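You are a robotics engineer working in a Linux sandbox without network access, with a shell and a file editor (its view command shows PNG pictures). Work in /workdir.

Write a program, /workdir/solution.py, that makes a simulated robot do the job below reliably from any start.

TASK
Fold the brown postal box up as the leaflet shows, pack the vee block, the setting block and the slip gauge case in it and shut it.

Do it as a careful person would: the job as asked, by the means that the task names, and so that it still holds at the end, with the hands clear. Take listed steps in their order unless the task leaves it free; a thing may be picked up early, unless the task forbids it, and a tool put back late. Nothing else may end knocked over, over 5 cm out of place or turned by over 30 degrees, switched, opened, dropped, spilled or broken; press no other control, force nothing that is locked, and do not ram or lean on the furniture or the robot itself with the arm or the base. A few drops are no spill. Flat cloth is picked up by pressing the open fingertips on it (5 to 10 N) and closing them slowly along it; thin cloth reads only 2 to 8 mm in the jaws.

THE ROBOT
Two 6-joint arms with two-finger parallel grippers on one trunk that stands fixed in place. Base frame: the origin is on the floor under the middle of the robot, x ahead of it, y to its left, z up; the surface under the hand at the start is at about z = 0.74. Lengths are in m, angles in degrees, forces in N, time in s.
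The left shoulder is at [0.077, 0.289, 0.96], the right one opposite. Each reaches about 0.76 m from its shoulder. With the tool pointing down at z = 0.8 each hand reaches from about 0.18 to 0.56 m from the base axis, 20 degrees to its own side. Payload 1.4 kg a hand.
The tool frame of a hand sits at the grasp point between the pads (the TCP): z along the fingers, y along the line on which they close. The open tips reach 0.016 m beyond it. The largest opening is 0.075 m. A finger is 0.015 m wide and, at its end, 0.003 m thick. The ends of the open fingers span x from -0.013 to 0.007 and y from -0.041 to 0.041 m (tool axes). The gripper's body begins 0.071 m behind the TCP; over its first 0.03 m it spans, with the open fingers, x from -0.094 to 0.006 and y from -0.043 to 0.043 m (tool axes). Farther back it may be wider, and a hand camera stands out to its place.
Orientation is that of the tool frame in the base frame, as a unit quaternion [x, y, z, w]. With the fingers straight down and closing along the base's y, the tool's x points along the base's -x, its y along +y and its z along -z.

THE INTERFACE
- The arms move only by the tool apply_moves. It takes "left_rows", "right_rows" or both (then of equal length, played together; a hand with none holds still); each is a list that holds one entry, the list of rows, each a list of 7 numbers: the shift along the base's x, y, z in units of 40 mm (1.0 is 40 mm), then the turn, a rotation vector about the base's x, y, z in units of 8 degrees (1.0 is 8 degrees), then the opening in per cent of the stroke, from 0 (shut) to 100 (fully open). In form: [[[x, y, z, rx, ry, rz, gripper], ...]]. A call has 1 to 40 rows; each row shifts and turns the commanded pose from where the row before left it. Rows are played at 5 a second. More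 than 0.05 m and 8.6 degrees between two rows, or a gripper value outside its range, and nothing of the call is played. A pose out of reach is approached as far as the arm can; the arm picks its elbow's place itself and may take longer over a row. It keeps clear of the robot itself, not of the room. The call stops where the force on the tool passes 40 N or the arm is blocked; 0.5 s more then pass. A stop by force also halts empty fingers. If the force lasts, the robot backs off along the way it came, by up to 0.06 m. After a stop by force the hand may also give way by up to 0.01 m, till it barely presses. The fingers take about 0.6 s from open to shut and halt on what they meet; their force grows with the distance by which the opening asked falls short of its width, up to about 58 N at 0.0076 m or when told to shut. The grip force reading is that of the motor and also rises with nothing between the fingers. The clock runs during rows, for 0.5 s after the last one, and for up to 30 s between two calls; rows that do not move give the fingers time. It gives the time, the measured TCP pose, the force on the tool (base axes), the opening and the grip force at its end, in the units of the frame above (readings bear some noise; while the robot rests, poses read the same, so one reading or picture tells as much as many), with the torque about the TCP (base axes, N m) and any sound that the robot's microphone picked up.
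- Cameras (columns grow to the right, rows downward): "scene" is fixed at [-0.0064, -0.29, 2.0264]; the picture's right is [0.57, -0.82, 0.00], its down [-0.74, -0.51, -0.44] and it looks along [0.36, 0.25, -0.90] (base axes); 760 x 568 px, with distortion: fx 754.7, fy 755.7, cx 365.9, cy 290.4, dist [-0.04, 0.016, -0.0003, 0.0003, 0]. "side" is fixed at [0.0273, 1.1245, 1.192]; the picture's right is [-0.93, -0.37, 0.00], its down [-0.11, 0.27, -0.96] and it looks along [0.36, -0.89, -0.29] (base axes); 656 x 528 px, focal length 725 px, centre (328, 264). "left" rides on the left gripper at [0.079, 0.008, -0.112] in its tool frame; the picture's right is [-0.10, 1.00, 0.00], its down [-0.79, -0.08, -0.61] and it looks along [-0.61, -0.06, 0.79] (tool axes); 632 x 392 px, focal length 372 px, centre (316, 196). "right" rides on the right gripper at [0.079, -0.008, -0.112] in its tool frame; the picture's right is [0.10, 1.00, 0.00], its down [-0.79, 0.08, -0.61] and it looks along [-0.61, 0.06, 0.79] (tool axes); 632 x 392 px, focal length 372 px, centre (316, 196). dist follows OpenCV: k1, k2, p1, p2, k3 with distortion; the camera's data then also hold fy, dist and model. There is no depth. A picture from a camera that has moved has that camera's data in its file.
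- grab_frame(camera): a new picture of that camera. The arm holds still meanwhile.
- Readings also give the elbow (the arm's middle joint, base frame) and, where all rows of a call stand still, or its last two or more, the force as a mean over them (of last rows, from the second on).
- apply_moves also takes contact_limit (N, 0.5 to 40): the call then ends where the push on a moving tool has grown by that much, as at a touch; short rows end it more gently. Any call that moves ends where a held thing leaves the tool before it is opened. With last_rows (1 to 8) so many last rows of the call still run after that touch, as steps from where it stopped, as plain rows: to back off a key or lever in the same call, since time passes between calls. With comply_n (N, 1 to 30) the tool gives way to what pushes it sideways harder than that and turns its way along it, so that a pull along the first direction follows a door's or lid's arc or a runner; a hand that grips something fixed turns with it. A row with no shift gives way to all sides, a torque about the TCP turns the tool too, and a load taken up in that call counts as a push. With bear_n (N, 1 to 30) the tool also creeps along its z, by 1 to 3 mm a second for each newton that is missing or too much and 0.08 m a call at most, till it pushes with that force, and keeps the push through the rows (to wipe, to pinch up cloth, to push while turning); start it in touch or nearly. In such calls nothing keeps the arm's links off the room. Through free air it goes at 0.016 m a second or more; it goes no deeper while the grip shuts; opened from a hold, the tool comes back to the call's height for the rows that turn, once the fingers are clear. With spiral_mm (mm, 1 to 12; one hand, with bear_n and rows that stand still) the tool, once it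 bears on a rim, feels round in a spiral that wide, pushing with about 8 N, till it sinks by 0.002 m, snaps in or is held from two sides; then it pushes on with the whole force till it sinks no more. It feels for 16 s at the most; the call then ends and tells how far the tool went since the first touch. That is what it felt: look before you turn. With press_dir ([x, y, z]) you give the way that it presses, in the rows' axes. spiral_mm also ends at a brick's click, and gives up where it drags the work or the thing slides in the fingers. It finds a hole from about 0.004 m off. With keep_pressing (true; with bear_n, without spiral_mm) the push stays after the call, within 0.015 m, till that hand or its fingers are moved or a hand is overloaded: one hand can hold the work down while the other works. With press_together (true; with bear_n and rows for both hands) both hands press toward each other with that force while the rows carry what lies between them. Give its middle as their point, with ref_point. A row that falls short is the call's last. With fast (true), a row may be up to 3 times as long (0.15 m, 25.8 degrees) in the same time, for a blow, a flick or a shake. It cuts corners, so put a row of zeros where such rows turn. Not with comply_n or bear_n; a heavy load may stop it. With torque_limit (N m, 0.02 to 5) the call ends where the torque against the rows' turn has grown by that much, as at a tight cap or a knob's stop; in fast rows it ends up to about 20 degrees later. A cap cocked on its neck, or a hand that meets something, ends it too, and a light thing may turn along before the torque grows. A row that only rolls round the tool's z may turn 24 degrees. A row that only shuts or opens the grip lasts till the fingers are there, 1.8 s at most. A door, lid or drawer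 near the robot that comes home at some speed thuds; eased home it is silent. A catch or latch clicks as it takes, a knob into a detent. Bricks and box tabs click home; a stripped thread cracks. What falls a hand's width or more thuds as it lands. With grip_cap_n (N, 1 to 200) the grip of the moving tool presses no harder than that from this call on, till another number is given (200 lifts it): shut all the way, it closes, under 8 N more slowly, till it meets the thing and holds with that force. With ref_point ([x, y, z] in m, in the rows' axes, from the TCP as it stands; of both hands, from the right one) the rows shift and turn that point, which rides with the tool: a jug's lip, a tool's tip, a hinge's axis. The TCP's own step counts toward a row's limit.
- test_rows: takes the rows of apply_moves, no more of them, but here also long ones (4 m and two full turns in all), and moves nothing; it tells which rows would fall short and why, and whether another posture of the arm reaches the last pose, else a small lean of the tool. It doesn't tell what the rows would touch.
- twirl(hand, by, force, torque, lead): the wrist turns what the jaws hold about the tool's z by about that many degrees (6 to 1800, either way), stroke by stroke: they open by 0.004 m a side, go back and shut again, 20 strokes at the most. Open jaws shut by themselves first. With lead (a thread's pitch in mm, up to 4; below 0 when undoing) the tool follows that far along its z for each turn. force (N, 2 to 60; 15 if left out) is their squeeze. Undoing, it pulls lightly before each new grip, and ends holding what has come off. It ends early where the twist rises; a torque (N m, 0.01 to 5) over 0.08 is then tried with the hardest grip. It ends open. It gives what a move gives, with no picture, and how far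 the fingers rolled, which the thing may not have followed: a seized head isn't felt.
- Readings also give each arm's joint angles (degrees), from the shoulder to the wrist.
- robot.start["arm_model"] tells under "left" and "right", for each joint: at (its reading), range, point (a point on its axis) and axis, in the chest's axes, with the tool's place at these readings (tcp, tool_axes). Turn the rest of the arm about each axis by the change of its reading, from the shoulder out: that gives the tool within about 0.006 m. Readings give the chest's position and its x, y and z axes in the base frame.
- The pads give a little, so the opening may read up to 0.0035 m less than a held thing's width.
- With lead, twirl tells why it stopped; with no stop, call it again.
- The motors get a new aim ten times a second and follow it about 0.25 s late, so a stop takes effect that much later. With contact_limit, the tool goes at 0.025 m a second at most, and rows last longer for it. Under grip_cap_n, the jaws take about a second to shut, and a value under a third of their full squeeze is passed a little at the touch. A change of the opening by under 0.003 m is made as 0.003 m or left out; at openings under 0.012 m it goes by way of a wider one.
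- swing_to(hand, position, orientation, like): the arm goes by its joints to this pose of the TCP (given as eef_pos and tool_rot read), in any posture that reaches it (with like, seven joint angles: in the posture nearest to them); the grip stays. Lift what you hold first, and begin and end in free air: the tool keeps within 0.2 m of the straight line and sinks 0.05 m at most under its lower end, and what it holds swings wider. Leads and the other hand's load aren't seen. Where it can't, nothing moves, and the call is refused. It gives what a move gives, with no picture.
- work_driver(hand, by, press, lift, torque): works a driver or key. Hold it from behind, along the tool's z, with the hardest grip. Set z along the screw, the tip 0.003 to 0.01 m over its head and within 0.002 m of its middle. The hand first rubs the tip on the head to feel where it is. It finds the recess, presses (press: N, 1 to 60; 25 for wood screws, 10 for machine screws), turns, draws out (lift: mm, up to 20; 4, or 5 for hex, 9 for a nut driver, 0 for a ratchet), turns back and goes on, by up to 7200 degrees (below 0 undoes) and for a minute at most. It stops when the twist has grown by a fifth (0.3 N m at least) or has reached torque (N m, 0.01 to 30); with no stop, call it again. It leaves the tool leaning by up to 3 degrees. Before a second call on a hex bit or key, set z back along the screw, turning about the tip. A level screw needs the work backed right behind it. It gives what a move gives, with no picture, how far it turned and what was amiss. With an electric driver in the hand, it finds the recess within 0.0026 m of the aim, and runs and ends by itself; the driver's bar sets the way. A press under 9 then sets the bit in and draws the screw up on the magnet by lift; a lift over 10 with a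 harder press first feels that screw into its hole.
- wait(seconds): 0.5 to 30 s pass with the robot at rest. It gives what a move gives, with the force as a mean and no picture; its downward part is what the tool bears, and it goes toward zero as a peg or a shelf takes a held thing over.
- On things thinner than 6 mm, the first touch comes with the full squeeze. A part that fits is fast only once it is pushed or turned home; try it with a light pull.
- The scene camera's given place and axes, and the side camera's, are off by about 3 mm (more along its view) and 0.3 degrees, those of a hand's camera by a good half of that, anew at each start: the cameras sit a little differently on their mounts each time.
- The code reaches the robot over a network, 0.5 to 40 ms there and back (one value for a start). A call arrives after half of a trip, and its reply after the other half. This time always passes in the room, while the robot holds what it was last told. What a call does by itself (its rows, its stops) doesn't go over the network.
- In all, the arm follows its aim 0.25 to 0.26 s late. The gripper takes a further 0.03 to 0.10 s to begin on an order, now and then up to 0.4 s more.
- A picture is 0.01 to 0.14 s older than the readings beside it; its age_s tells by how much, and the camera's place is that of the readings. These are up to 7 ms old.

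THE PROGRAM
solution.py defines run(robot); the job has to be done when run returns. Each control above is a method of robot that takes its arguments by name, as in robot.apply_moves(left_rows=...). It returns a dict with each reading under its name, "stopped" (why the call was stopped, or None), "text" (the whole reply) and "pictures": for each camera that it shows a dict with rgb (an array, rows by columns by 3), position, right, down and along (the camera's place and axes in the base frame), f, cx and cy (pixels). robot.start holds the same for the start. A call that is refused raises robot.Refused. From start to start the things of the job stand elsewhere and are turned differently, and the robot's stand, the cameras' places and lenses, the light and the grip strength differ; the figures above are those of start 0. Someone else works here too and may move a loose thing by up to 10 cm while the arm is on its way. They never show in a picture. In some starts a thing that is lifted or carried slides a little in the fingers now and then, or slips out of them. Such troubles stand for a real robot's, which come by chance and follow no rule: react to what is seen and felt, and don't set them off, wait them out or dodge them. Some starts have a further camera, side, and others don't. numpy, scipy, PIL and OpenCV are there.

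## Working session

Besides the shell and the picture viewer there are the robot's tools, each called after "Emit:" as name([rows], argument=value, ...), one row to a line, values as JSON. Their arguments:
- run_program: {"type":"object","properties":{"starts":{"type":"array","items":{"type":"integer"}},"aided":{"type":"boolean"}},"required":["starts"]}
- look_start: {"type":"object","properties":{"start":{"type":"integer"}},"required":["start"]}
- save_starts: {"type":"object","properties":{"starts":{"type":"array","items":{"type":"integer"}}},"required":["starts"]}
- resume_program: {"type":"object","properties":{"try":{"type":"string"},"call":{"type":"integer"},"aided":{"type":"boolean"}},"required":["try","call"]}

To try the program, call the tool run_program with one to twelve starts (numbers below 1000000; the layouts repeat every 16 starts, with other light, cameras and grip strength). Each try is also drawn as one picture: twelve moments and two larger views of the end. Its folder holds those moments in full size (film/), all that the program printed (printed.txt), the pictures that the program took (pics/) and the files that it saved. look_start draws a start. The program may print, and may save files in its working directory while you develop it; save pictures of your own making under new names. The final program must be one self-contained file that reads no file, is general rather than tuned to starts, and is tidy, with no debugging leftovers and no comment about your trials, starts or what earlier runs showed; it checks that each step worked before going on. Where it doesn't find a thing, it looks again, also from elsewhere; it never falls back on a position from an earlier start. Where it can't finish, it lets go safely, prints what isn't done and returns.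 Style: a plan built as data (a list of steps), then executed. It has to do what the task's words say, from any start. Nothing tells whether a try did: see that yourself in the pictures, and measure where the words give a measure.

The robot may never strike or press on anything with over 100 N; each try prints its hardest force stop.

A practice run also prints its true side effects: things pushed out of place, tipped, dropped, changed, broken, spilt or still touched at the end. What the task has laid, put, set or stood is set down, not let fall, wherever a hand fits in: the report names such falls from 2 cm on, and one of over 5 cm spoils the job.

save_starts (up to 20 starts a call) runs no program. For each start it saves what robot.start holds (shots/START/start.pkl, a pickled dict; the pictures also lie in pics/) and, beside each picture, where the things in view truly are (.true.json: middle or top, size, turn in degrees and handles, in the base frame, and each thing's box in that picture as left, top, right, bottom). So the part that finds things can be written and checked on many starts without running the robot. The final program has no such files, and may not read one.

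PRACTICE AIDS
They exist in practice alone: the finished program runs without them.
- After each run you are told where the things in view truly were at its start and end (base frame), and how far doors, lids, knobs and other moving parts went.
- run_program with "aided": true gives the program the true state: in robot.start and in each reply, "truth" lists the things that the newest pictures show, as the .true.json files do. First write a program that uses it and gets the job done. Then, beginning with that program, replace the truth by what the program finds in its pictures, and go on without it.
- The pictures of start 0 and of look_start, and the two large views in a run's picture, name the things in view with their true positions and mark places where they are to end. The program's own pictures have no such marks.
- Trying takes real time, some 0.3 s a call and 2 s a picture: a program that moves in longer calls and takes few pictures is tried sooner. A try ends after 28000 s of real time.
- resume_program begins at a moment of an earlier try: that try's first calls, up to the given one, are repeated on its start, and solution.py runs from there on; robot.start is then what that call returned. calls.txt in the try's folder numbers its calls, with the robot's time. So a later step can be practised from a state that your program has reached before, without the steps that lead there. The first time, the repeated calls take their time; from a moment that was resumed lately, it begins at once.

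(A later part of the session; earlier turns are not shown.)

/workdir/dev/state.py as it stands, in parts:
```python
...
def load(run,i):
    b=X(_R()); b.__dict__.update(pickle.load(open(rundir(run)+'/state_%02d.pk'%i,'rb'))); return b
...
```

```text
truly, at the start (base frame, m): brown postal box middle [0.4, 0.185, 0.741], turned 11.0 degrees; vee block middle [0.441, -0.069, 0.752], turned -178.0 degrees; brown postal box inside top [0.4, 0.187, 0.743], turned 11.0 degrees; setting block middle [0.628, 0.002, 0.75], turned -154.0 degrees; slip gauge case middle [0.62, 0.161, 0.751], turned 163.0 degrees; brown postal box back wall middle [0.383, 0.274, 0.741], turned to -0.0 degrees (shut 90.0, open 0.0); brown postal box left back ear middle [0.285, 0.255, 0.741], turned to 0.0 degrees (shut 90.0, open 0.0); brown postal box lid middle [0.367, 0.358, 0.741], turned to 0.0 degrees (shut 90.0, open 0.0); brown postal box left lid wing middle [0.277, 0.344, 0.741], turned to 0.0 degrees (shut 90.0, open 0.0); brown postal box left side middle [0.301, 0.166, 0.741], turned to 0.0 degrees (shut 90.0, open 0.0); brown postal box right back ear middle [0.482, 0.292, 0.741], turned to 0.0 degrees (shut 90.0, open 0.0); brown postal box right lid wing middle [0.456, 0.378, 0.741], turned to 0.0 degrees (shut 90.0, open 0.0); brown postal box lid flap middle [0.352, 0.438, 0.741], turned to 0.0 degrees (shut 90.0, open 0.0); brown postal box right side middle [0.499, 0.204, 0.741], turned to 0.0 degrees (shut 90.0, open 0.0); brown postal box front wall middle [0.417, 0.096, 0.741], turned to -0.0 degrees (shut 90.0, open 0.0); brown postal box left front ear middle [0.318, 0.076, 0.741], turned to 0.0 degrees (shut 90.0, open 0.0)
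truly, at the end (base frame, m): brown postal box middle [0.397, 0.088, 0.741], turned -12.0 degrees; vee block middle [0.429, 0.053, 0.755], turned 78.0 degrees; brown postal box inside top [0.397, 0.089, 0.743], turned -12.0 degrees; setting block middle [0.358, 0.071, 0.753], turned 168.0 degrees; brown postal box left back ear middle [0.353, 0.167, 0.759], turned to 89.4 degrees (shut 90.0, open 0.0); box leaflet middle [0.582, 0.471, 0.873], turned -46.0 degrees; brown postal box back wall middle [0.411, 0.159, 0.761], turned to 87.4 degrees (shut 90.0, open 0.0); brown postal box left lid wing middle [0.324, 0.108, 0.762], turned to 98.0 degrees (shut 90.0, open 0.0); brown postal box left side middle [0.317, 0.104, 0.761], turned to 92.0 degrees (shut 90.0, open 0.0); brown postal box right back ear middle [0.469, 0.143, 0.76], turned to 89.3 degrees (shut 90.0, open 0.0); brown postal box lid middle [0.398, 0.094, 0.776], turned to 95.5 degrees (shut 90.0, open 0.0); brown postal box wall top middle [0.383, 0.02, 0.779], turned to 89.7 degrees (shut 90.0, open 0.0); brown postal box front wall middle [0.382, 0.017, 0.761], turned to 89.2 degrees (shut 90.0, open 0.0); brown postal box left front ear middle [0.327, 0.032, 0.759], turned to 89.5 degrees (shut 90.0, open 0.0); brown postal box inner wall middle [0.383, 0.024, 0.761], turned to 89.3 degrees (shut 90.0, open 0.0); brown postal box lid flap middle [0.384, 0.029, 0.758], turned to 84.0 degrees (shut 90.0, open 0.0)
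truly, parts that move: brown postal box back wall turns from 90 (shut) to 0 (open) degrees: -0 at the start, -0.2 to 90.7 on the way, 87.4 at the end; brown postal box left back ear turns from 90 (shut) to 0 (open) degrees: 0 at the start, -24.6 to 89.4 on the way, 89.4 at the end; brown postal box lid turns from 90 (shut) to 0 (open) degrees: 0 at the start, -0.4 to 95.5 on the way, 95.5 at the end; brown postal box left lid wing turns from 90 (shut) to 0 (open) degrees: 0 at the start, -0.1 to 144.9 on the way, 98 at the end; brown postal box left side turns from 90 (shut) to 0 (open) degrees: 0 at the start, -0.9 to 147 on the way, 92 at the end; brown postal box right back ear turns from 90 (shut) to 0 (open) degrees: 0 at the start, -36.1 to 89.3 on the way, 89.3 at the end; brown postal box right lid wing turns from 90 (shut) to 0 (open) degrees: 0 at the start, 0 to 147.9 on the way, 98.6 at the end; brown postal box lid flap turns from 90 (shut) to 0 (open) degrees: 0 at the start, -1.5 to 113.6 on the way, 84 at the end
roll the inner wall over: the inner wall did not come down
pack the setting block: stopped in row 4 (right hand): the held thing left the tool; the commanded pose is now the measured one

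start 91210: the program ran to its end; ended at 1284 s after 581 calls; force stops 0; side effects: none; picture: runs/206_start91210/film.png
truly, at the start (base frame, m): brown postal box middle [0.454, 0.24, 0.741], turned -18.0 degrees; vee block middle [0.722, 0.026, 0.752], turned 140.0 degrees; brown postal box inside top [0.455, 0.242, 0.743], turned -18.0 degrees; setting block middle [0.466, -0.09, 0.75], turned 66.0 degrees; slip gauge case middle [0.558, 0.012, 0.751], turned 5.0 degrees; brown postal box left front ear middle [0.33, 0.184, 0.741], turned to 0.0 degrees (shut 90.0, open 0.0); brown postal box left side middle [0.358, 0.271, 0.741], turned to 0.0 degrees (shut 90.0, open 0.0); brown postal box wall top middle [0.419, 0.133, 0.741], turned to 0.0 degrees (shut 90.0, open 0.0); brown postal box front wall middle [0.426, 0.154, 0.741], turned to -0.0 degrees (shut 90.0, open 0.0); brown postal box inner wall middle [0.412, 0.112, 0.741], turned to 0.0 degrees (shut 90.0, open 0.0); brown postal box left back ear middle [0.386, 0.357, 0.741], turned to 0.0 degrees (shut 90.0, open 0.0); brown postal box right front ear middle [0.521, 0.122, 0.741], turned to 0.0 degrees (shut 90.0, open 0.0); brown postal box back wall middle [0.482, 0.327, 0.741], turned to -0.0 degrees (shut 90.0, open 0.0); brown postal box right side middle [0.55, 0.209, 0.741], turned to 0.0 degrees (shut 90.0, open 0.0); brown postal box left lid wing middle [0.423, 0.438, 0.741], turned to 0.0 degrees (shut 90.0, open 0.0); brown postal box right back ear middle [0.577, 0.295, 0.741], turned to 0.0 degrees (shut 90.0, open 0.0)
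truly, at the end (base frame, m): brown postal box middle [0.463, 0.067, 0.741], turned -13.0 degrees; vee block middle [0.488, 0.042, 0.755], turned 166.0 degrees; brown postal box inside top [0.463, 0.069, 0.743], turned -13.0 degrees; setting block middle [0.426, 0.047, 0.753], turned -13.0 degrees; slip gauge case middle [0.471, 0.105, 0.754], turned -12.0 degrees; brown postal box left back ear middle [0.421, 0.147, 0.759], turned to 89.4 degrees (shut 90.0, open 0.0); brown postal box back wall middle [0.479, 0.138, 0.761], turned to 87.7 degrees (shut 90.0, open 0.0); brown postal box left lid wing middle [0.391, 0.089, 0.762], turned to 98.5 degrees (shut 90.0, open 0.0); brown postal box left side middle [0.384, 0.086, 0.761], turned to 91.9 degrees (shut 90.0, open 0.0); brown postal box wall top middle [0.447, 0.0, 0.779], turned to 90.5 degrees (shut 90.0, open 0.0); brown postal box left front ear middle [0.392, 0.014, 0.76], turned to 89.5 degrees (shut 90.0, open 0.0); brown postal box front wall middle [0.447, -0.003, 0.761], turned to 89.2 degrees (shut 90.0, open 0.0); brown postal box lid middle [0.464, 0.073, 0.776], turned to 95.1 degrees (shut 90.0, open 0.0); brown postal box inner wall middle [0.448, 0.004, 0.761], turned to 88.4 degrees (shut 90.0, open 0.0); brown postal box lid flap middle [0.449, 0.008, 0.758], turned to 84.4 degrees (shut 90.0, open 0.0); brown postal box right back ear middle [0.537, 0.12, 0.76], turned to 89.3 degrees (shut 90.0, open 0.0)
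truly, parts that move: brown postal box left front ear turns from 90 (shut) to 0 (open) degrees: 0 at the start, -35.3 to 92.8 on the way, 89.5 at the end; brown postal box left side turns from 90 (shut) to 0 (open) degrees: 0 at the start, 0 to 149.7 on the way, 91.9 at the end; brown postal box wall top turns from 90 (shut) to 0 (open) degrees: 0 at the start, 0 to 98.3 on the way, 90.5 at the end; brown postal box front wall turns from 90 (shut) to 0 (open) degrees: -0 at the start, -0.2 to 90.7 on the way, 89.2 at the end; brown postal box inner wall turns from 90 (shut) to 0 (open) degrees: 0 at the start, 0 to 111.7 on the way, 88.4 at the end; brown postal box left back ear turns from 90 (shut) to 0 (open) degrees: 0 at the start, -32.3 to 90.1 on the way, 89.4 at the end; brown postal box right front ear turns from 90 (shut) to 0 (open) degrees: 0 at the start, -33 to 121.3 on the way, 89.5 at the end; brown postal box back wall turns from 90 (shut) to 0 (open) degrees: -0 at the start, -0.2 to 90.7 on the way, 87.7 at the end
lift the front ear+: the right hand fell short

start 91211: the program ran to its end; ended at 1250 s after 566 calls; force stops 0; side effects: none; picture: runs/206_start91211/film.png
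truly, at the start (base frame, m): brown postal box middle [0.358, 0.062, 0.741], turned -75.0 degrees; vee block middle [0.449, -0.068, 0.752], turned 95.0 degrees; brown postal box inside top [0.36, 0.063, 0.743], turned -75.0 degrees; setting block middle [0.509, -0.147, 0.75], turned 166.0 degrees; slip gauge case middle [0.603, -0.093, 0.751], turned 35.0 degrees; brown postal box left side middle [0.332, 0.159, 0.741], turned to 0.0 degrees (shut 90.0, open 0.0); brown postal box left front ear middle [0.244, 0.135, 0.741], turned to 0.0 degrees (shut 90.0, open 0.0); brown postal box front wall middle [0.271, 0.039, 0.741], turned to -0.0 degrees (shut 90.0, open 0.0); brown postal box wall top middle [0.249, 0.033, 0.741], turned to 0.0 degrees (shut 90.0, open 0.0); brown postal box left back ear middle [0.419, 0.183, 0.741], turned to 0.0 degrees (shut 90.0, open 0.0); brown postal box inner wall middle [0.228, 0.027, 0.741], turned to 0.0 degrees (shut 90.0, open 0.0); brown postal box back wall middle [0.446, 0.086, 0.741], turned to -0.0 degrees (shut 90.0, open 0.0); brown postal box right side middle [0.385, -0.035, 0.741], turned to 0.0 degrees (shut 90.0, open 0.0); brown postal box right front ear middle [0.296, -0.059, 0.741], turned to 0.0 degrees (shut 90.0, open 0.0); brown postal box left lid wing middle [0.507, 0.197, 0.741], turned to 0.0 degrees (shut 90.0, open 0.0); brown postal box right back ear middle [0.472, -0.011, 0.741], turned to 0.0 degrees (shut 90.0, open 0.0)
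truly, at the end (base frame, m): brown postal box middle [0.401, 0.071, 0.741], turned -13.0 degrees; vee block middle [0.433, 0.037, 0.755], turned 77.0 degrees; brown postal box inside top [0.402, 0.072, 0.743], turned -13.0 degrees; setting block middle [0.366, 0.055, 0.753], turned 167.0 degrees; slip gauge case middle [0.409, 0.103, 0.754], turned -13.0 degrees; brown postal box left back ear middle [0.36, 0.151, 0.759], turned to 89.4 degrees (shut 90.0, open 0.0); brown postal box back wall middle [0.418, 0.141, 0.761], turned to 87.0 degrees (shut 90.0, open 0.0); brown postal box left lid wing middle [0.329, 0.093, 0.762], turned to 97.2 degrees (shut 90.0, open 0.0); brown postal box left side middle [0.323, 0.089, 0.761], turned to 92.0 degrees (shut 90.0, open 0.0); brown postal box wall top middle [0.385, 0.004, 0.779], turned to 89.9 degrees (shut 90.0, open 0.0); brown postal box right back ear middle [0.475, 0.124, 0.76], turned to 89.3 degrees (shut 90.0, open 0.0); brown postal box lid middle [0.403, 0.078, 0.776], turned to 95.9 degrees (shut 90.0, open 0.0); brown postal box front wall middle [0.385, 0.001, 0.761], turned to 89.2 degrees (shut 90.0, open 0.0); brown postal box left front ear middle [0.33, 0.018, 0.759], turned to 89.5 degrees (shut 90.0, open 0.0); brown postal box inner wall middle [0.386, 0.008, 0.761], turned to 89.0 degrees (shut 90.0, open 0.0); brown postal box lid flap middle [0.387, 0.012, 0.758], turned to 83.4 degrees (shut 90.0, open 0.0)
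truly, parts that move: brown postal box left side turns from 90 (shut) to 0 (open) degrees: 0 at the start, 0 to 150.8 on the way, 92 at the end; brown postal box left front ear turns from 90 (shut) to 0 (open) degrees: 0 at the start, -37 to 91 on the way, 89.5 at the end; brown postal box front wall turns from 90 (shut) to 0 (open) degrees: -0 at the start, -0.1 to 90.7 on the way, 89.2 at the end; brown postal box wall top turns from 90 (shut) to 0 (open) degrees: 0 at the start, 0 to 98 on the way, 89.9 at the end; brown postal box left back ear turns from 90 (shut) to 0 (open) degrees: 0 at the start, -36.6 to 89.4 on the way, 89.4 at the end; brown postal box inner wall turns from 90 (shut) to 0 (open) degrees: 0 at the start, 0 to 114.3 on the way, 89 at the end; brown postal box back wall turns from 90 (shut) to 0 (open) degrees: -0 at the start, -0.1 to 90.7 on the way, 87 at the end; brown postal box right side turns from 90 (shut) to 0 (open) degrees: 0 at the start, 0 to 149.1 on the way, 91.2 at the end

start 91214: the program ran to its end; ended at 1193 s after 539 calls; force stops 0; side effects: none; picture: runs/206_start91214/film.png
truly, at the start (base frame, m): brown postal box middle [0.39, 0.076, 0.741], turned -26.0 degrees; vee block middle [0.65, -0.035, 0.752], turned -4.0 degrees; brown postal box inside top [0.391, 0.077, 0.743], turned -26.0 degrees; setting block middle [0.526, -0.017, 0.75], turned -84.0 degrees; slip gauge case middle [0.524, -0.2, 0.751], turned -46.0 degrees; brown postal box left side middle [0.299, 0.12, 0.741], turned to 0.0 degrees (shut 90.0, open 0.0); brown postal box left back ear middle [0.339, 0.201, 0.741], turned to 0.0 degrees (shut 90.0, open 0.0); brown postal box left front ear middle [0.259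, 0.038, 0.741], turned to 0.0 degrees (shut 90.0, open 0.0); brown postal box back wall middle [0.43, 0.157, 0.741], turned to -0.0 degrees (shut 90.0, open 0.0); brown postal box front wall middle [0.35, -0.006, 0.741], turned to -0.0 degrees (shut 90.0, open 0.0); brown postal box wall top middle [0.34, -0.026, 0.741], turned to 0.0 degrees (shut 90.0, open 0.0); brown postal box left lid wing middle [0.387, 0.277, 0.741], turned to 0.0 degrees (shut 90.0, open 0.0); brown postal box inner wall middle [0.331, -0.046, 0.741], turned to 0.0 degrees (shut 90.0, open 0.0); brown postal box lid middle [0.467, 0.234, 0.741], turned to 0.0 degrees (shut 90.0, open 0.0); brown postal box right side middle [0.48, 0.032, 0.741], turned to 0.0 degrees (shut 90.0, open 0.0); brown postal box right back ear middle [0.52, 0.113, 0.741], turned to 0.0 degrees (shut 90.0, open 0.0)
truly, at the end (base frame, m): brown postal box middle [0.397, 0.068, 0.741], turned -11.0 degrees; vee block middle [0.428, 0.041, 0.755], turned 79.0 degrees; brown postal box inside top [0.397, 0.07, 0.743], turned -11.0 degrees; setting block middle [0.361, 0.044, 0.753], turned 168.0 degrees; slip gauge case middle [0.402, 0.102, 0.754], turned -10.0 degrees; brown postal box left back ear middle [0.352, 0.147, 0.759], turned to 89.4 degrees (shut 90.0, open 0.0); brown postal box back wall middle [0.411, 0.139, 0.761], turned to 87.0 degrees (shut 90.0, open 0.0); brown postal box left lid wing middle [0.324, 0.088, 0.762], turned to 98.6 degrees (shut 90.0, open 0.0); brown postal box left side middle [0.318, 0.084, 0.761], turned to 92.0 degrees (shut 90.0, open 0.0); brown postal box wall top middle [0.384, 0.001, 0.779], turned to 90.7 degrees (shut 90.0, open 0.0); brown postal box right back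 ear middle [0.469, 0.124, 0.76], turned to 89.3 degrees (shut 90.0, open 0.0); brown postal box lid middle [0.398, 0.075, 0.776], turned to 95.8 degrees (shut 90.0, open 0.0); brown postal box front wall middle [0.383, -0.002, 0.761], turned to 89.2 degrees (shut 90.0, open 0.0); brown postal box left front ear middle [0.328, 0.012, 0.759], turned to 89.5 degrees (shut 90.0, open 0.0); brown postal box inner wall middle [0.385, 0.005, 0.761], turned to 88.2 degrees (shut 90.0, open 0.0); brown postal box lid flap middle [0.386, 0.009, 0.758], turned to 83.5 degrees (shut 90.0, open 0.0)
truly, parts that move: brown postal box left side turns from 90 (shut) to 0 (open) degrees: 0 at the start, -0.6 to 149.5 on the way, 92 at the end; brown postal box left back ear turns from 90 (shut) to 0 (open) degrees: 0 at the start, -32.1 to 89.4 on the way, 89.4 at the end; brown postal box left front ear turns from 90 (shut) to 0 (open) degrees: 0 at the start, -35.2 to 91.8 on the way, 89.5 at the end; brown postal box back wall turns from 90 (shut) to 0 (open) degrees: -0 at the start, -0.2 to 90.7 on the way, 87 at the end; brown postal box front wall turns from 90 (shut) to 0 (open) degrees: -0 at the start, -0.1 to 90.7 on the way, 89.2 at the end; brown postal box wall top turns from 90 (shut) to 0 (open) degrees: 0 at the start, 0 to 97.9 on the way, 90.7 at the end; brown postal box left lid wing turns from 90 (shut) to 0 (open) degrees: 0 at the start, -0.1 to 143.7 on the way, 98.6 at the end; brown postal box inner wall turns from 90 (shut) to 0 (open) degrees: 0 at the start, 0 to 111.5 on the way, 88.2 at the end
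pack the vee block: the vee block is not in the fingers

start 91215: the program ran to its end; ended at 1165 s after 537 calls; force stops 2, the hardest at 40 N; side effects: none; picture: runs/206_start91215/film.png
truly, at the start (base frame, m): brown postal box middle [0.428, 0.008, 0.741], turned -45.0 degrees; vee block middle [0.608, -0.138, 0.752], turned -61.0 degrees; brown postal box inside top [0.429, 0.009, 0.743], turned -45.0 degrees; setting block middle [0.703, -0.279, 0.75], turned 60.0 degrees; slip gauge case middle [0.664, -0.053, 0.751], turned 60.0 degrees; brown postal box left side middle [0.357, 0.08, 0.741], turned to 0.0 degrees (shut 90.0, open 0.0); brown postal box left front ear middle [0.292, 0.015, 0.741], turned to 0.0 degrees (shut 90.0, open 0.0); brown postal box left back ear middle [0.422, 0.143, 0.741], turned to 0.0 degrees (shut 90.0, open 0.0); brown postal box front wall middle [0.364, -0.056, 0.741], turned to -0.0 degrees (shut 90.0, open 0.0); brown postal box wall top middle [0.348, -0.071, 0.741], turned to -0.0 degrees (shut 90.0, open 0.0); brown postal box inner wall middle [0.332, -0.087, 0.741], turned to -0.0 degrees (shut 90.0, open 0.0); brown postal box back wall middle [0.493, 0.072, 0.741], turned to -0.0 degrees (shut 90.0, open 0.0); brown postal box left lid wing middle [0.491, 0.199, 0.741], turned to 0.0 degrees (shut 90.0, open 0.0); brown postal box right side middle [0.499, -0.063, 0.741], turned to 0.0 degrees (shut 90.0, open 0.0); brown postal box lid middle [0.554, 0.132, 0.741], turned to -0.0 degrees (shut 90.0, open 0.0); brown postal box right front ear middle [0.434, -0.128, 0.741], turned to 0.0 degrees (shut 90.0, open 0.0)
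truly, at the end (base frame, m): brown postal box middle [0.46, 0.067, 0.741], turned -13.0 degrees; vee block middle [0.492, 0.03, 0.755], turned -103.0 degrees; brown postal box inside top [0.46, 0.068, 0.743], turned -13.0 degrees; setting block middle [0.42, 0.047, 0.753], turned -13.0 degrees; slip gauge case middle [0.47, 0.106, 0.754], turned -12.0 degrees; brown postal box left back ear middle [0.418, 0.147, 0.76], turned to 89.4 degrees (shut 90.0, open 0.0); brown postal box back wall middle [0.477, 0.137, 0.761], turned to 87.0 degrees (shut 90.0, open 0.0); brown postal box left lid wing middle [0.388, 0.089, 0.762], turned to 98.3 degrees (shut 90.0, open 0.0); brown postal box left side middle [0.381, 0.086, 0.761], turned to 91.8 degrees (shut 90.0, open 0.0); brown postal box wall top middle [0.444, 0.0, 0.779], turned to 90.8 degrees (shut 90.0, open 0.0); brown postal box left front ear middle [0.388, 0.014, 0.76], turned to 89.5 degrees (shut 90.0, open 0.0); brown postal box lid middle [0.462, 0.074, 0.776], turned to 95.9 degrees (shut 90.0, open 0.0); brown postal box front wall middle [0.443, -0.003, 0.761], turned to 89.2 degrees (shut 90.0, open 0.0); brown postal box inner wall middle [0.445, 0.004, 0.761], turned to 88.1 degrees (shut 90.0, open 0.0); brown postal box right back ear middle [0.534, 0.119, 0.76], turned to 89.3 degrees (shut 90.0, open 0.0); brown postal box lid flap middle [0.446, 0.008, 0.758], turned to 83.4 degrees (shut 90.0, open 0.0)
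truly, parts that move: brown postal box left side turns from 90 (shut) to 0 (open) degrees: 0 at the start, 0 to 148.9 on the way, 91.8 at the end; brown postal box left front ear turns from 90 (shut) to 0 (open) degrees: 0 at the start, -33.8 to 92.9 on the way, 89.5 at the end; brown postal box left back ear turns from 90 (shut) to 0 (open) degrees: 0 at the start, -29.9 to 89.4 on the way, 89.4 at the end; brown postal box front wall turns from 90 (shut) to 0 (open) degrees: -0 at the start, -0 to 90.7 on the way, 89.2 at the end; brown postal box wall top turns from 90 (shut) to 0 (open) degrees: -0 at the start, -0 to 98 on the way, 90.8 at the end; brown postal box inner wall turns from 90 (shut) to 0 (open) degrees: -0 at the start, -0 to 112.1 on the way, 88.1 at the end; brown postal box back wall turns from 90 (shut) to 0 (open) degrees: -0 at the start, -0.1 to 90.7 on the way, 87 at the end; brown postal box left lid wing turns from 90 (shut) to 0 (open) degrees: 0 at the start, 0 to 147.9 on the way, 98.3 at the end
bend its top over: stopped in row 7 (left hand): the force on the tool passed its limit at 40 N (the readings are from after the stop); the commanded pose is now the measured one
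bend its top over: stopped in row 7 (left hand): the force on the tool passed its limit at 40 N (the readings are from after the stop); the commanded pose is now the measured one
pack the vee block: the vee block is not in the fingers

start 91226: the program ran to its end; ended at 1412 s after 637 calls; force stops 0; side effects: none; picture: runs/206_start91226/film.png
truly, at the start (base frame, m): brown postal box middle [0.454, 0.24, 0.741], turned -18.0 degrees; vee block middle [0.722, 0.026, 0.752], turned 140.0 degrees; brown postal box inside top [0.455, 0.242, 0.743], turned -18.0 degrees; setting block middle [0.466, -0.09, 0.75], turned 66.0 degrees; slip gauge case middle [0.558, 0.012, 0.751], turned 5.0 degrees; brown postal box left front ear middle [0.33, 0.184, 0.741], turned to 0.0 degrees (shut 90.0, open 0.0); brown postal box left side middle [0.358, 0.271, 0.741], turned to 0.0 degrees (shut 90.0, open 0.0); brown postal box front wall middle [0.426, 0.154, 0.741], turned to -0.0 degrees (shut 90.0, open 0.0); brown postal box wall top middle [0.419, 0.132, 0.741], turned to 0.0 degrees (shut 90.0, open 0.0); brown postal box inner wall middle [0.412, 0.112, 0.741], turned to 0.0 degrees (shut 90.0, open 0.0); brown postal box left back ear middle [0.387, 0.357, 0.741], turned to 0.0 degrees (shut 90.0, open 0.0); brown postal box back wall middle [0.482, 0.326, 0.741], turned to -0.0 degrees (shut 90.0, open 0.0); brown postal box right front ear middle [0.521, 0.122, 0.741], turned to 0.0 degrees (shut 90.0, open 0.0); brown postal box right side middle [0.55, 0.209, 0.741], turned to 0.0 degrees (shut 90.0, open 0.0); brown postal box left lid wing middle [0.423, 0.438, 0.741], turned to 0.0 degrees (shut 90.0, open 0.0); brown postal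 box right back ear middle [0.577, 0.295, 0.741], turned to 0.0 degrees (shut 90.0, open 0.0)
truly, at the end (base frame, m): brown postal box middle [0.4, 0.133, 0.741], turned -11.0 degrees; vee block middle [0.434, 0.099, 0.755], turned 79.0 degrees; brown postal box inside top [0.4, 0.134, 0.743], turned -11.0 degrees; setting block middle [0.365, 0.111, 0.753], turned -11.0 degrees; slip gauge case middle [0.41, 0.17, 0.754], turned -11.0 degrees; brown postal box left back ear middle [0.355, 0.211, 0.759], turned to 89.4 degrees (shut 90.0, open 0.0); brown postal box back wall middle [0.414, 0.204, 0.761], turned to 86.8 degrees (shut 90.0, open 0.0); brown postal box left lid wing middle [0.327, 0.152, 0.764], turned to 98.3 degrees (shut 90.0, open 0.0); brown postal box left side middle [0.32, 0.148, 0.761], turned to 92.0 degrees (shut 90.0, open 0.0); brown postal box lid middle [0.401, 0.14, 0.778], turned to 94.6 degrees (shut 90.0, open 0.0); brown postal box right back ear middle [0.471, 0.189, 0.76], turned to 89.3 degrees (shut 90.0, open 0.0); brown postal box right lid wing middle [0.474, 0.123, 0.764], turned to 97.6 degrees (shut 90.0, open 0.0); brown postal box left front ear middle [0.33, 0.076, 0.759], turned to 89.5 degrees (shut 90.0, open 0.0); brown postal box wall top middle [0.387, 0.065, 0.779], turned to 92.4 degrees (shut 90.0, open 0.0); brown postal box right side middle [0.48, 0.117, 0.761], turned to 90.3 degrees (shut 90.0, open 0.0); brown postal box lid flap middle [0.388, 0.074, 0.761], turned to 84.6 degrees (shut 90.0, open 0.0)
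truly, parts that move: brown postal box left front ear turns from 90 (shut) to 0 (open) degrees: 0 at the start, -35.4 to 89.9 on the way, 89.5 at the end; brown postal box left side turns from 90 (shut) to 0 (open) degrees: 0 at the start, 0 to 149 on the way, 92 at the end; brown postal box front wall turns from 90 (shut) to 0 (open) degrees: -0 at the start, -0.1 to 90.7 on the way, 89.2 at the end; brown postal box wall top turns from 90 (shut) to 0 (open) degrees: 0 at the start, 0 to 97.9 on the way, 92.4 at the end; brown postal box inner wall turns from 90 (shut) to 0 (open) degrees: 0 at the start, 0 to 112.5 on the way, 86.6 at the end; brown postal box left back ear turns from 90 (shut) to 0 (open) degrees: 0 at the start, -29.5 to 90 on the way, 89.4 at the end; brown postal box back wall turns from 90 (shut) to 0 (open) degrees: -0 at the start, -0.2 to 90.7 on the way, 86.8 at the end; brown postal box right front ear turns from 90 (shut) to 0 (open) degrees: 0 at the start, -30.8 to 91.2 on the way, 89.5 at the end

start 91242: the program ran to its end; ended at 1290 s after 584 calls; force stops 0; side effects: none; picture: runs/206_start91242/film.png
truly, at the start (base frame, m): brown postal box middle [0.454, 0.24, 0.741], turned -18.0 degrees; vee block middle [0.722, 0.026, 0.752], turned 140.0 degrees; brown postal box inside top [0.455, 0.242, 0.743], turned -18.0 degrees; setting block middle [0.466, -0.09, 0.75], turned 66.0 degrees; slip gauge case middle [0.558, 0.012, 0.751], turned 5.0 degrees; brown postal box left side middle [0.358, 0.271, 0.741], turned to 0.0 degrees (shut 90.0, open 0.0); brown postal box left front ear middle [0.33, 0.184, 0.741], turned to 0.0 degrees (shut 90.0, open 0.0); brown postal box left back ear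 middle [0.387, 0.357, 0.741], turned to 0.0 degrees (shut 90.0, open 0.0); brown postal box front wall middle [0.426, 0.154, 0.741], turned to -0.0 degrees (shut 90.0, open 0.0); brown postal box back wall middle [0.482, 0.326, 0.741], turned to -0.0 degrees (shut 90.0, open 0.0); brown postal box wall top middle [0.419, 0.132, 0.741], turned to 0.0 degrees (shut 90.0, open 0.0); brown postal box inner wall middle [0.412, 0.112, 0.741], turned to 0.0 degrees (shut 90.0, open 0.0); brown postal box left lid wing middle [0.423, 0.438, 0.741], turned to 0.0 degrees (shut 90.0, open 0.0); brown postal box lid middle [0.509, 0.408, 0.741], turned to 0.0 degrees (shut 90.0, open 0.0); brown postal box right side middle [0.55, 0.209, 0.741], turned to 0.0 degrees (shut 90.0, open 0.0); brown postal box right front ear middle [0.521, 0.122, 0.741], turned to 0.0 degrees (shut 90.0, open 0.0)
truly, at the end (base frame, m): brown postal box middle [0.398, 0.134, 0.741], turned -11.0 degrees; vee block middle [0.427, 0.105, 0.755], turned 80.0 degrees; brown postal box inside top [0.398, 0.136, 0.743], turned -11.0 degrees; setting block middle [0.364, 0.114, 0.753], turned -11.0 degrees; slip gauge case middle [0.404, 0.171, 0.754], turned -11.0 degrees; brown postal box left back ear middle [0.353, 0.213, 0.76], turned to 89.3 degrees (shut 90.0, open 0.0); brown postal box back wall middle [0.412, 0.206, 0.761], turned to 86.8 degrees (shut 90.0, open 0.0); brown postal box left lid wing middle [0.325, 0.153, 0.764], turned to 97.4 degrees (shut 90.0, open 0.0); brown postal box left side middle [0.319, 0.15, 0.761], turned to 91.7 degrees (shut 90.0, open 0.0); brown postal box lid middle [0.399, 0.141, 0.778], turned to 94.6 degrees (shut 90.0, open 0.0); brown postal box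 right back ear middle [0.47, 0.19, 0.76], turned to 89.3 degrees (shut 90.0, open 0.0); brown postal box right lid wing middle [0.473, 0.125, 0.764], turned to 98.7 degrees (shut 90.0, open 0.0); brown postal box left front ear middle [0.329, 0.078, 0.76], turned to 89.5 degrees (shut 90.0, open 0.0); brown postal box wall top middle [0.385, 0.067, 0.779], turned to 91.4 degrees (shut 90.0, open 0.0); brown postal box right side middle [0.478, 0.119, 0.761], turned to 90.5 degrees (shut 90.0, open 0.0); brown postal box lid flap middle [0.387, 0.075, 0.761], turned to 84.6 degrees (shut 90.0, open 0.0)
truly, parts that move: brown postal box left side turns from 90 (shut) to 0 (open) degrees: 0 at the start, 0 to 148.5 on the way, 91.7 at the end; brown postal box left front ear turns from 90 (shut) to 0 (open) degrees: 0 at the start, -39 to 90 on the way, 89.5 at the end; brown postal box left back ear turns from 90 (shut) to 0 (open) degrees: 0 at the start, -38.4 to 89.3 on the way, 89.3 at the end; brown postal box front wall turns from 90 (shut) to 0 (open) degrees: -0 at the start, -0.1 to 90.7 on the way, 89.2 at the end; brown postal box back wall turns from 90 (shut) to 0 (open) degrees: -0 at the start, -0.1 to 90.7 on the way, 86.8 at the end; brown postal box wall top turns from 90 (shut) to 0 (open) degrees: 0 at the start, 0 to 97.8 on the way, 91.4 at the end; brown postal box inner wall turns from 90 (shut) to 0 (open) degrees: 0 at the start, 0 to 112.6 on the way, 87.6 at the end; brown postal box left lid wing turns from 90 (shut) to 0 (open) degrees: 0 at the start, 0 to 134 on the way, 97.4 at the end
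```

```bash
cd /workdir; python3 - <<'E'
import json,glob,cv2,numpy as np
def top(f,label):
    j=json.load(open(f.replace('.png','.json'))); im=cv2.imread(f)
    R=np.array([j['right'],j['down'],j['along']]); t=np.array(j['position'])
    X,Y=np.meshgrid(np.linspace(.58,.28,240),np.linspace(.24,-.06,240),indexing='ij')
    d=(np.stack([X,Y,0*X+.765],-1)-t)@R.T
    o=cv2.remap(im,np.float32(d[...,0]/d[...,2]*j['f']+j['cx']),np.float32(d[...,1]/d[...,2]*j['f']+j['cy']),cv2.INTER_CUBIC)
    o=(255*(o/255.)**.75).astype(np.uint8); cv2.putText(o,label,(4,16),0,.55,(0,255,255),1); return o
out=[]
for d in sorted(glob.glob('runs/206_*')):
    F=sorted(glob.glob(d+'/pics/*_scene.png')); out+=[top(F[-2],d[-5:]+' packed'),top(F[-1],'end')]
cv2.imwrite('v/b.png',np.vstack([np.hstack(out[i:i+8]) for i in range(0,24,8)]))
E
cmp solution.py runs/206_start91208/solution.py && echo "same as tried"; grep -nE "open\(|pickle|truth|imwrite|TODO|print\(" solution.py; python3 -m pyflakes solution.py 2>&1 | head -5
```

```text
same as tried
2363:        print(f'{step.what}: {trouble}')
2384:        print('not done:', step.what)
python3.13: No module named pyflakes
```

View /workdir/v/b.png

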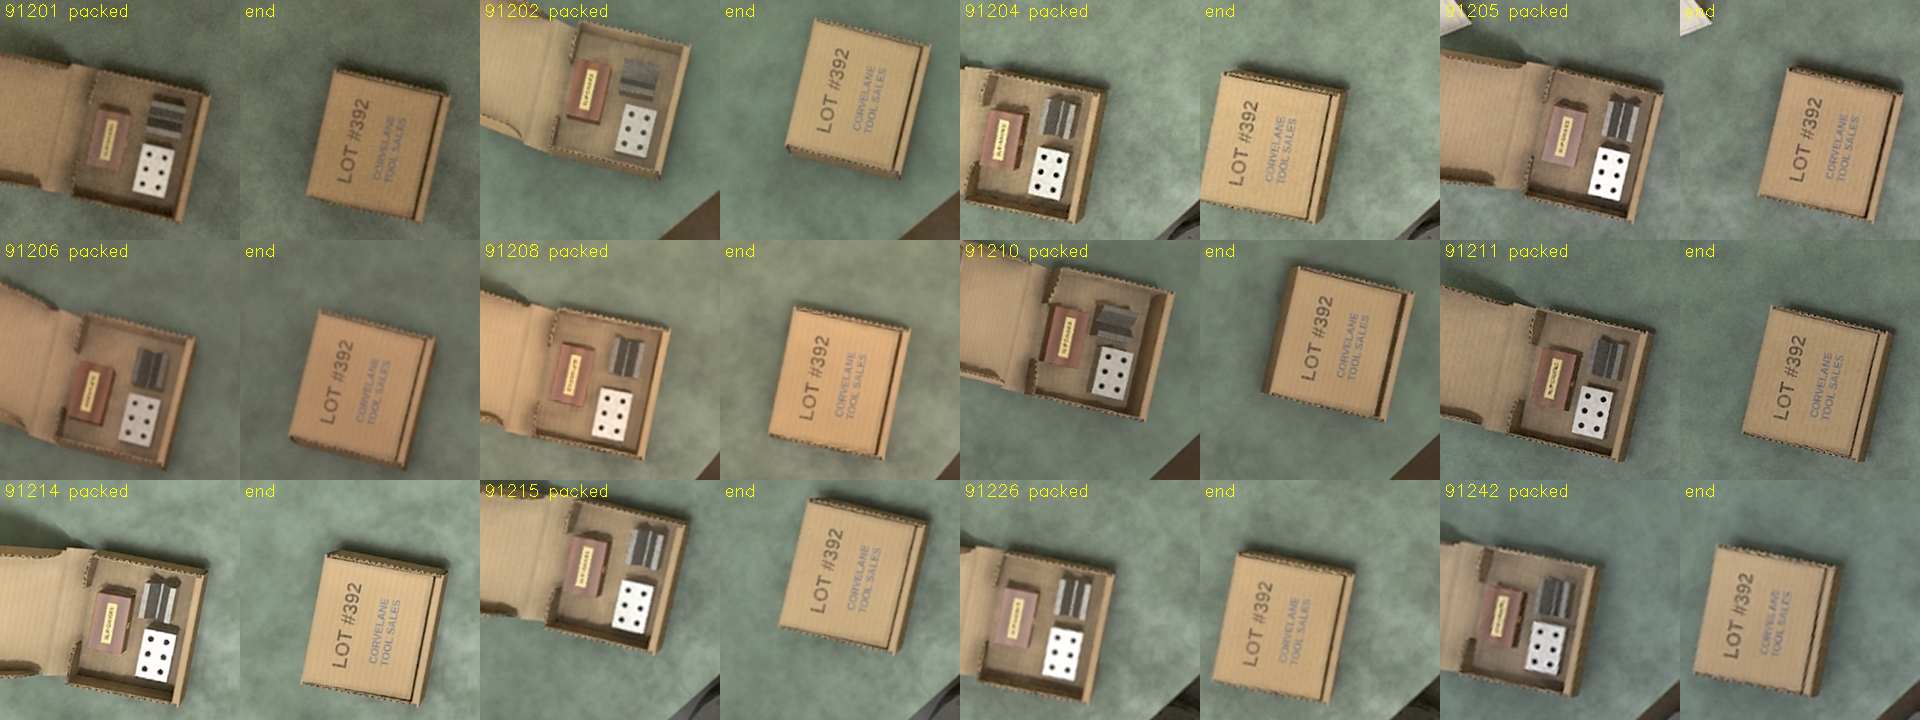

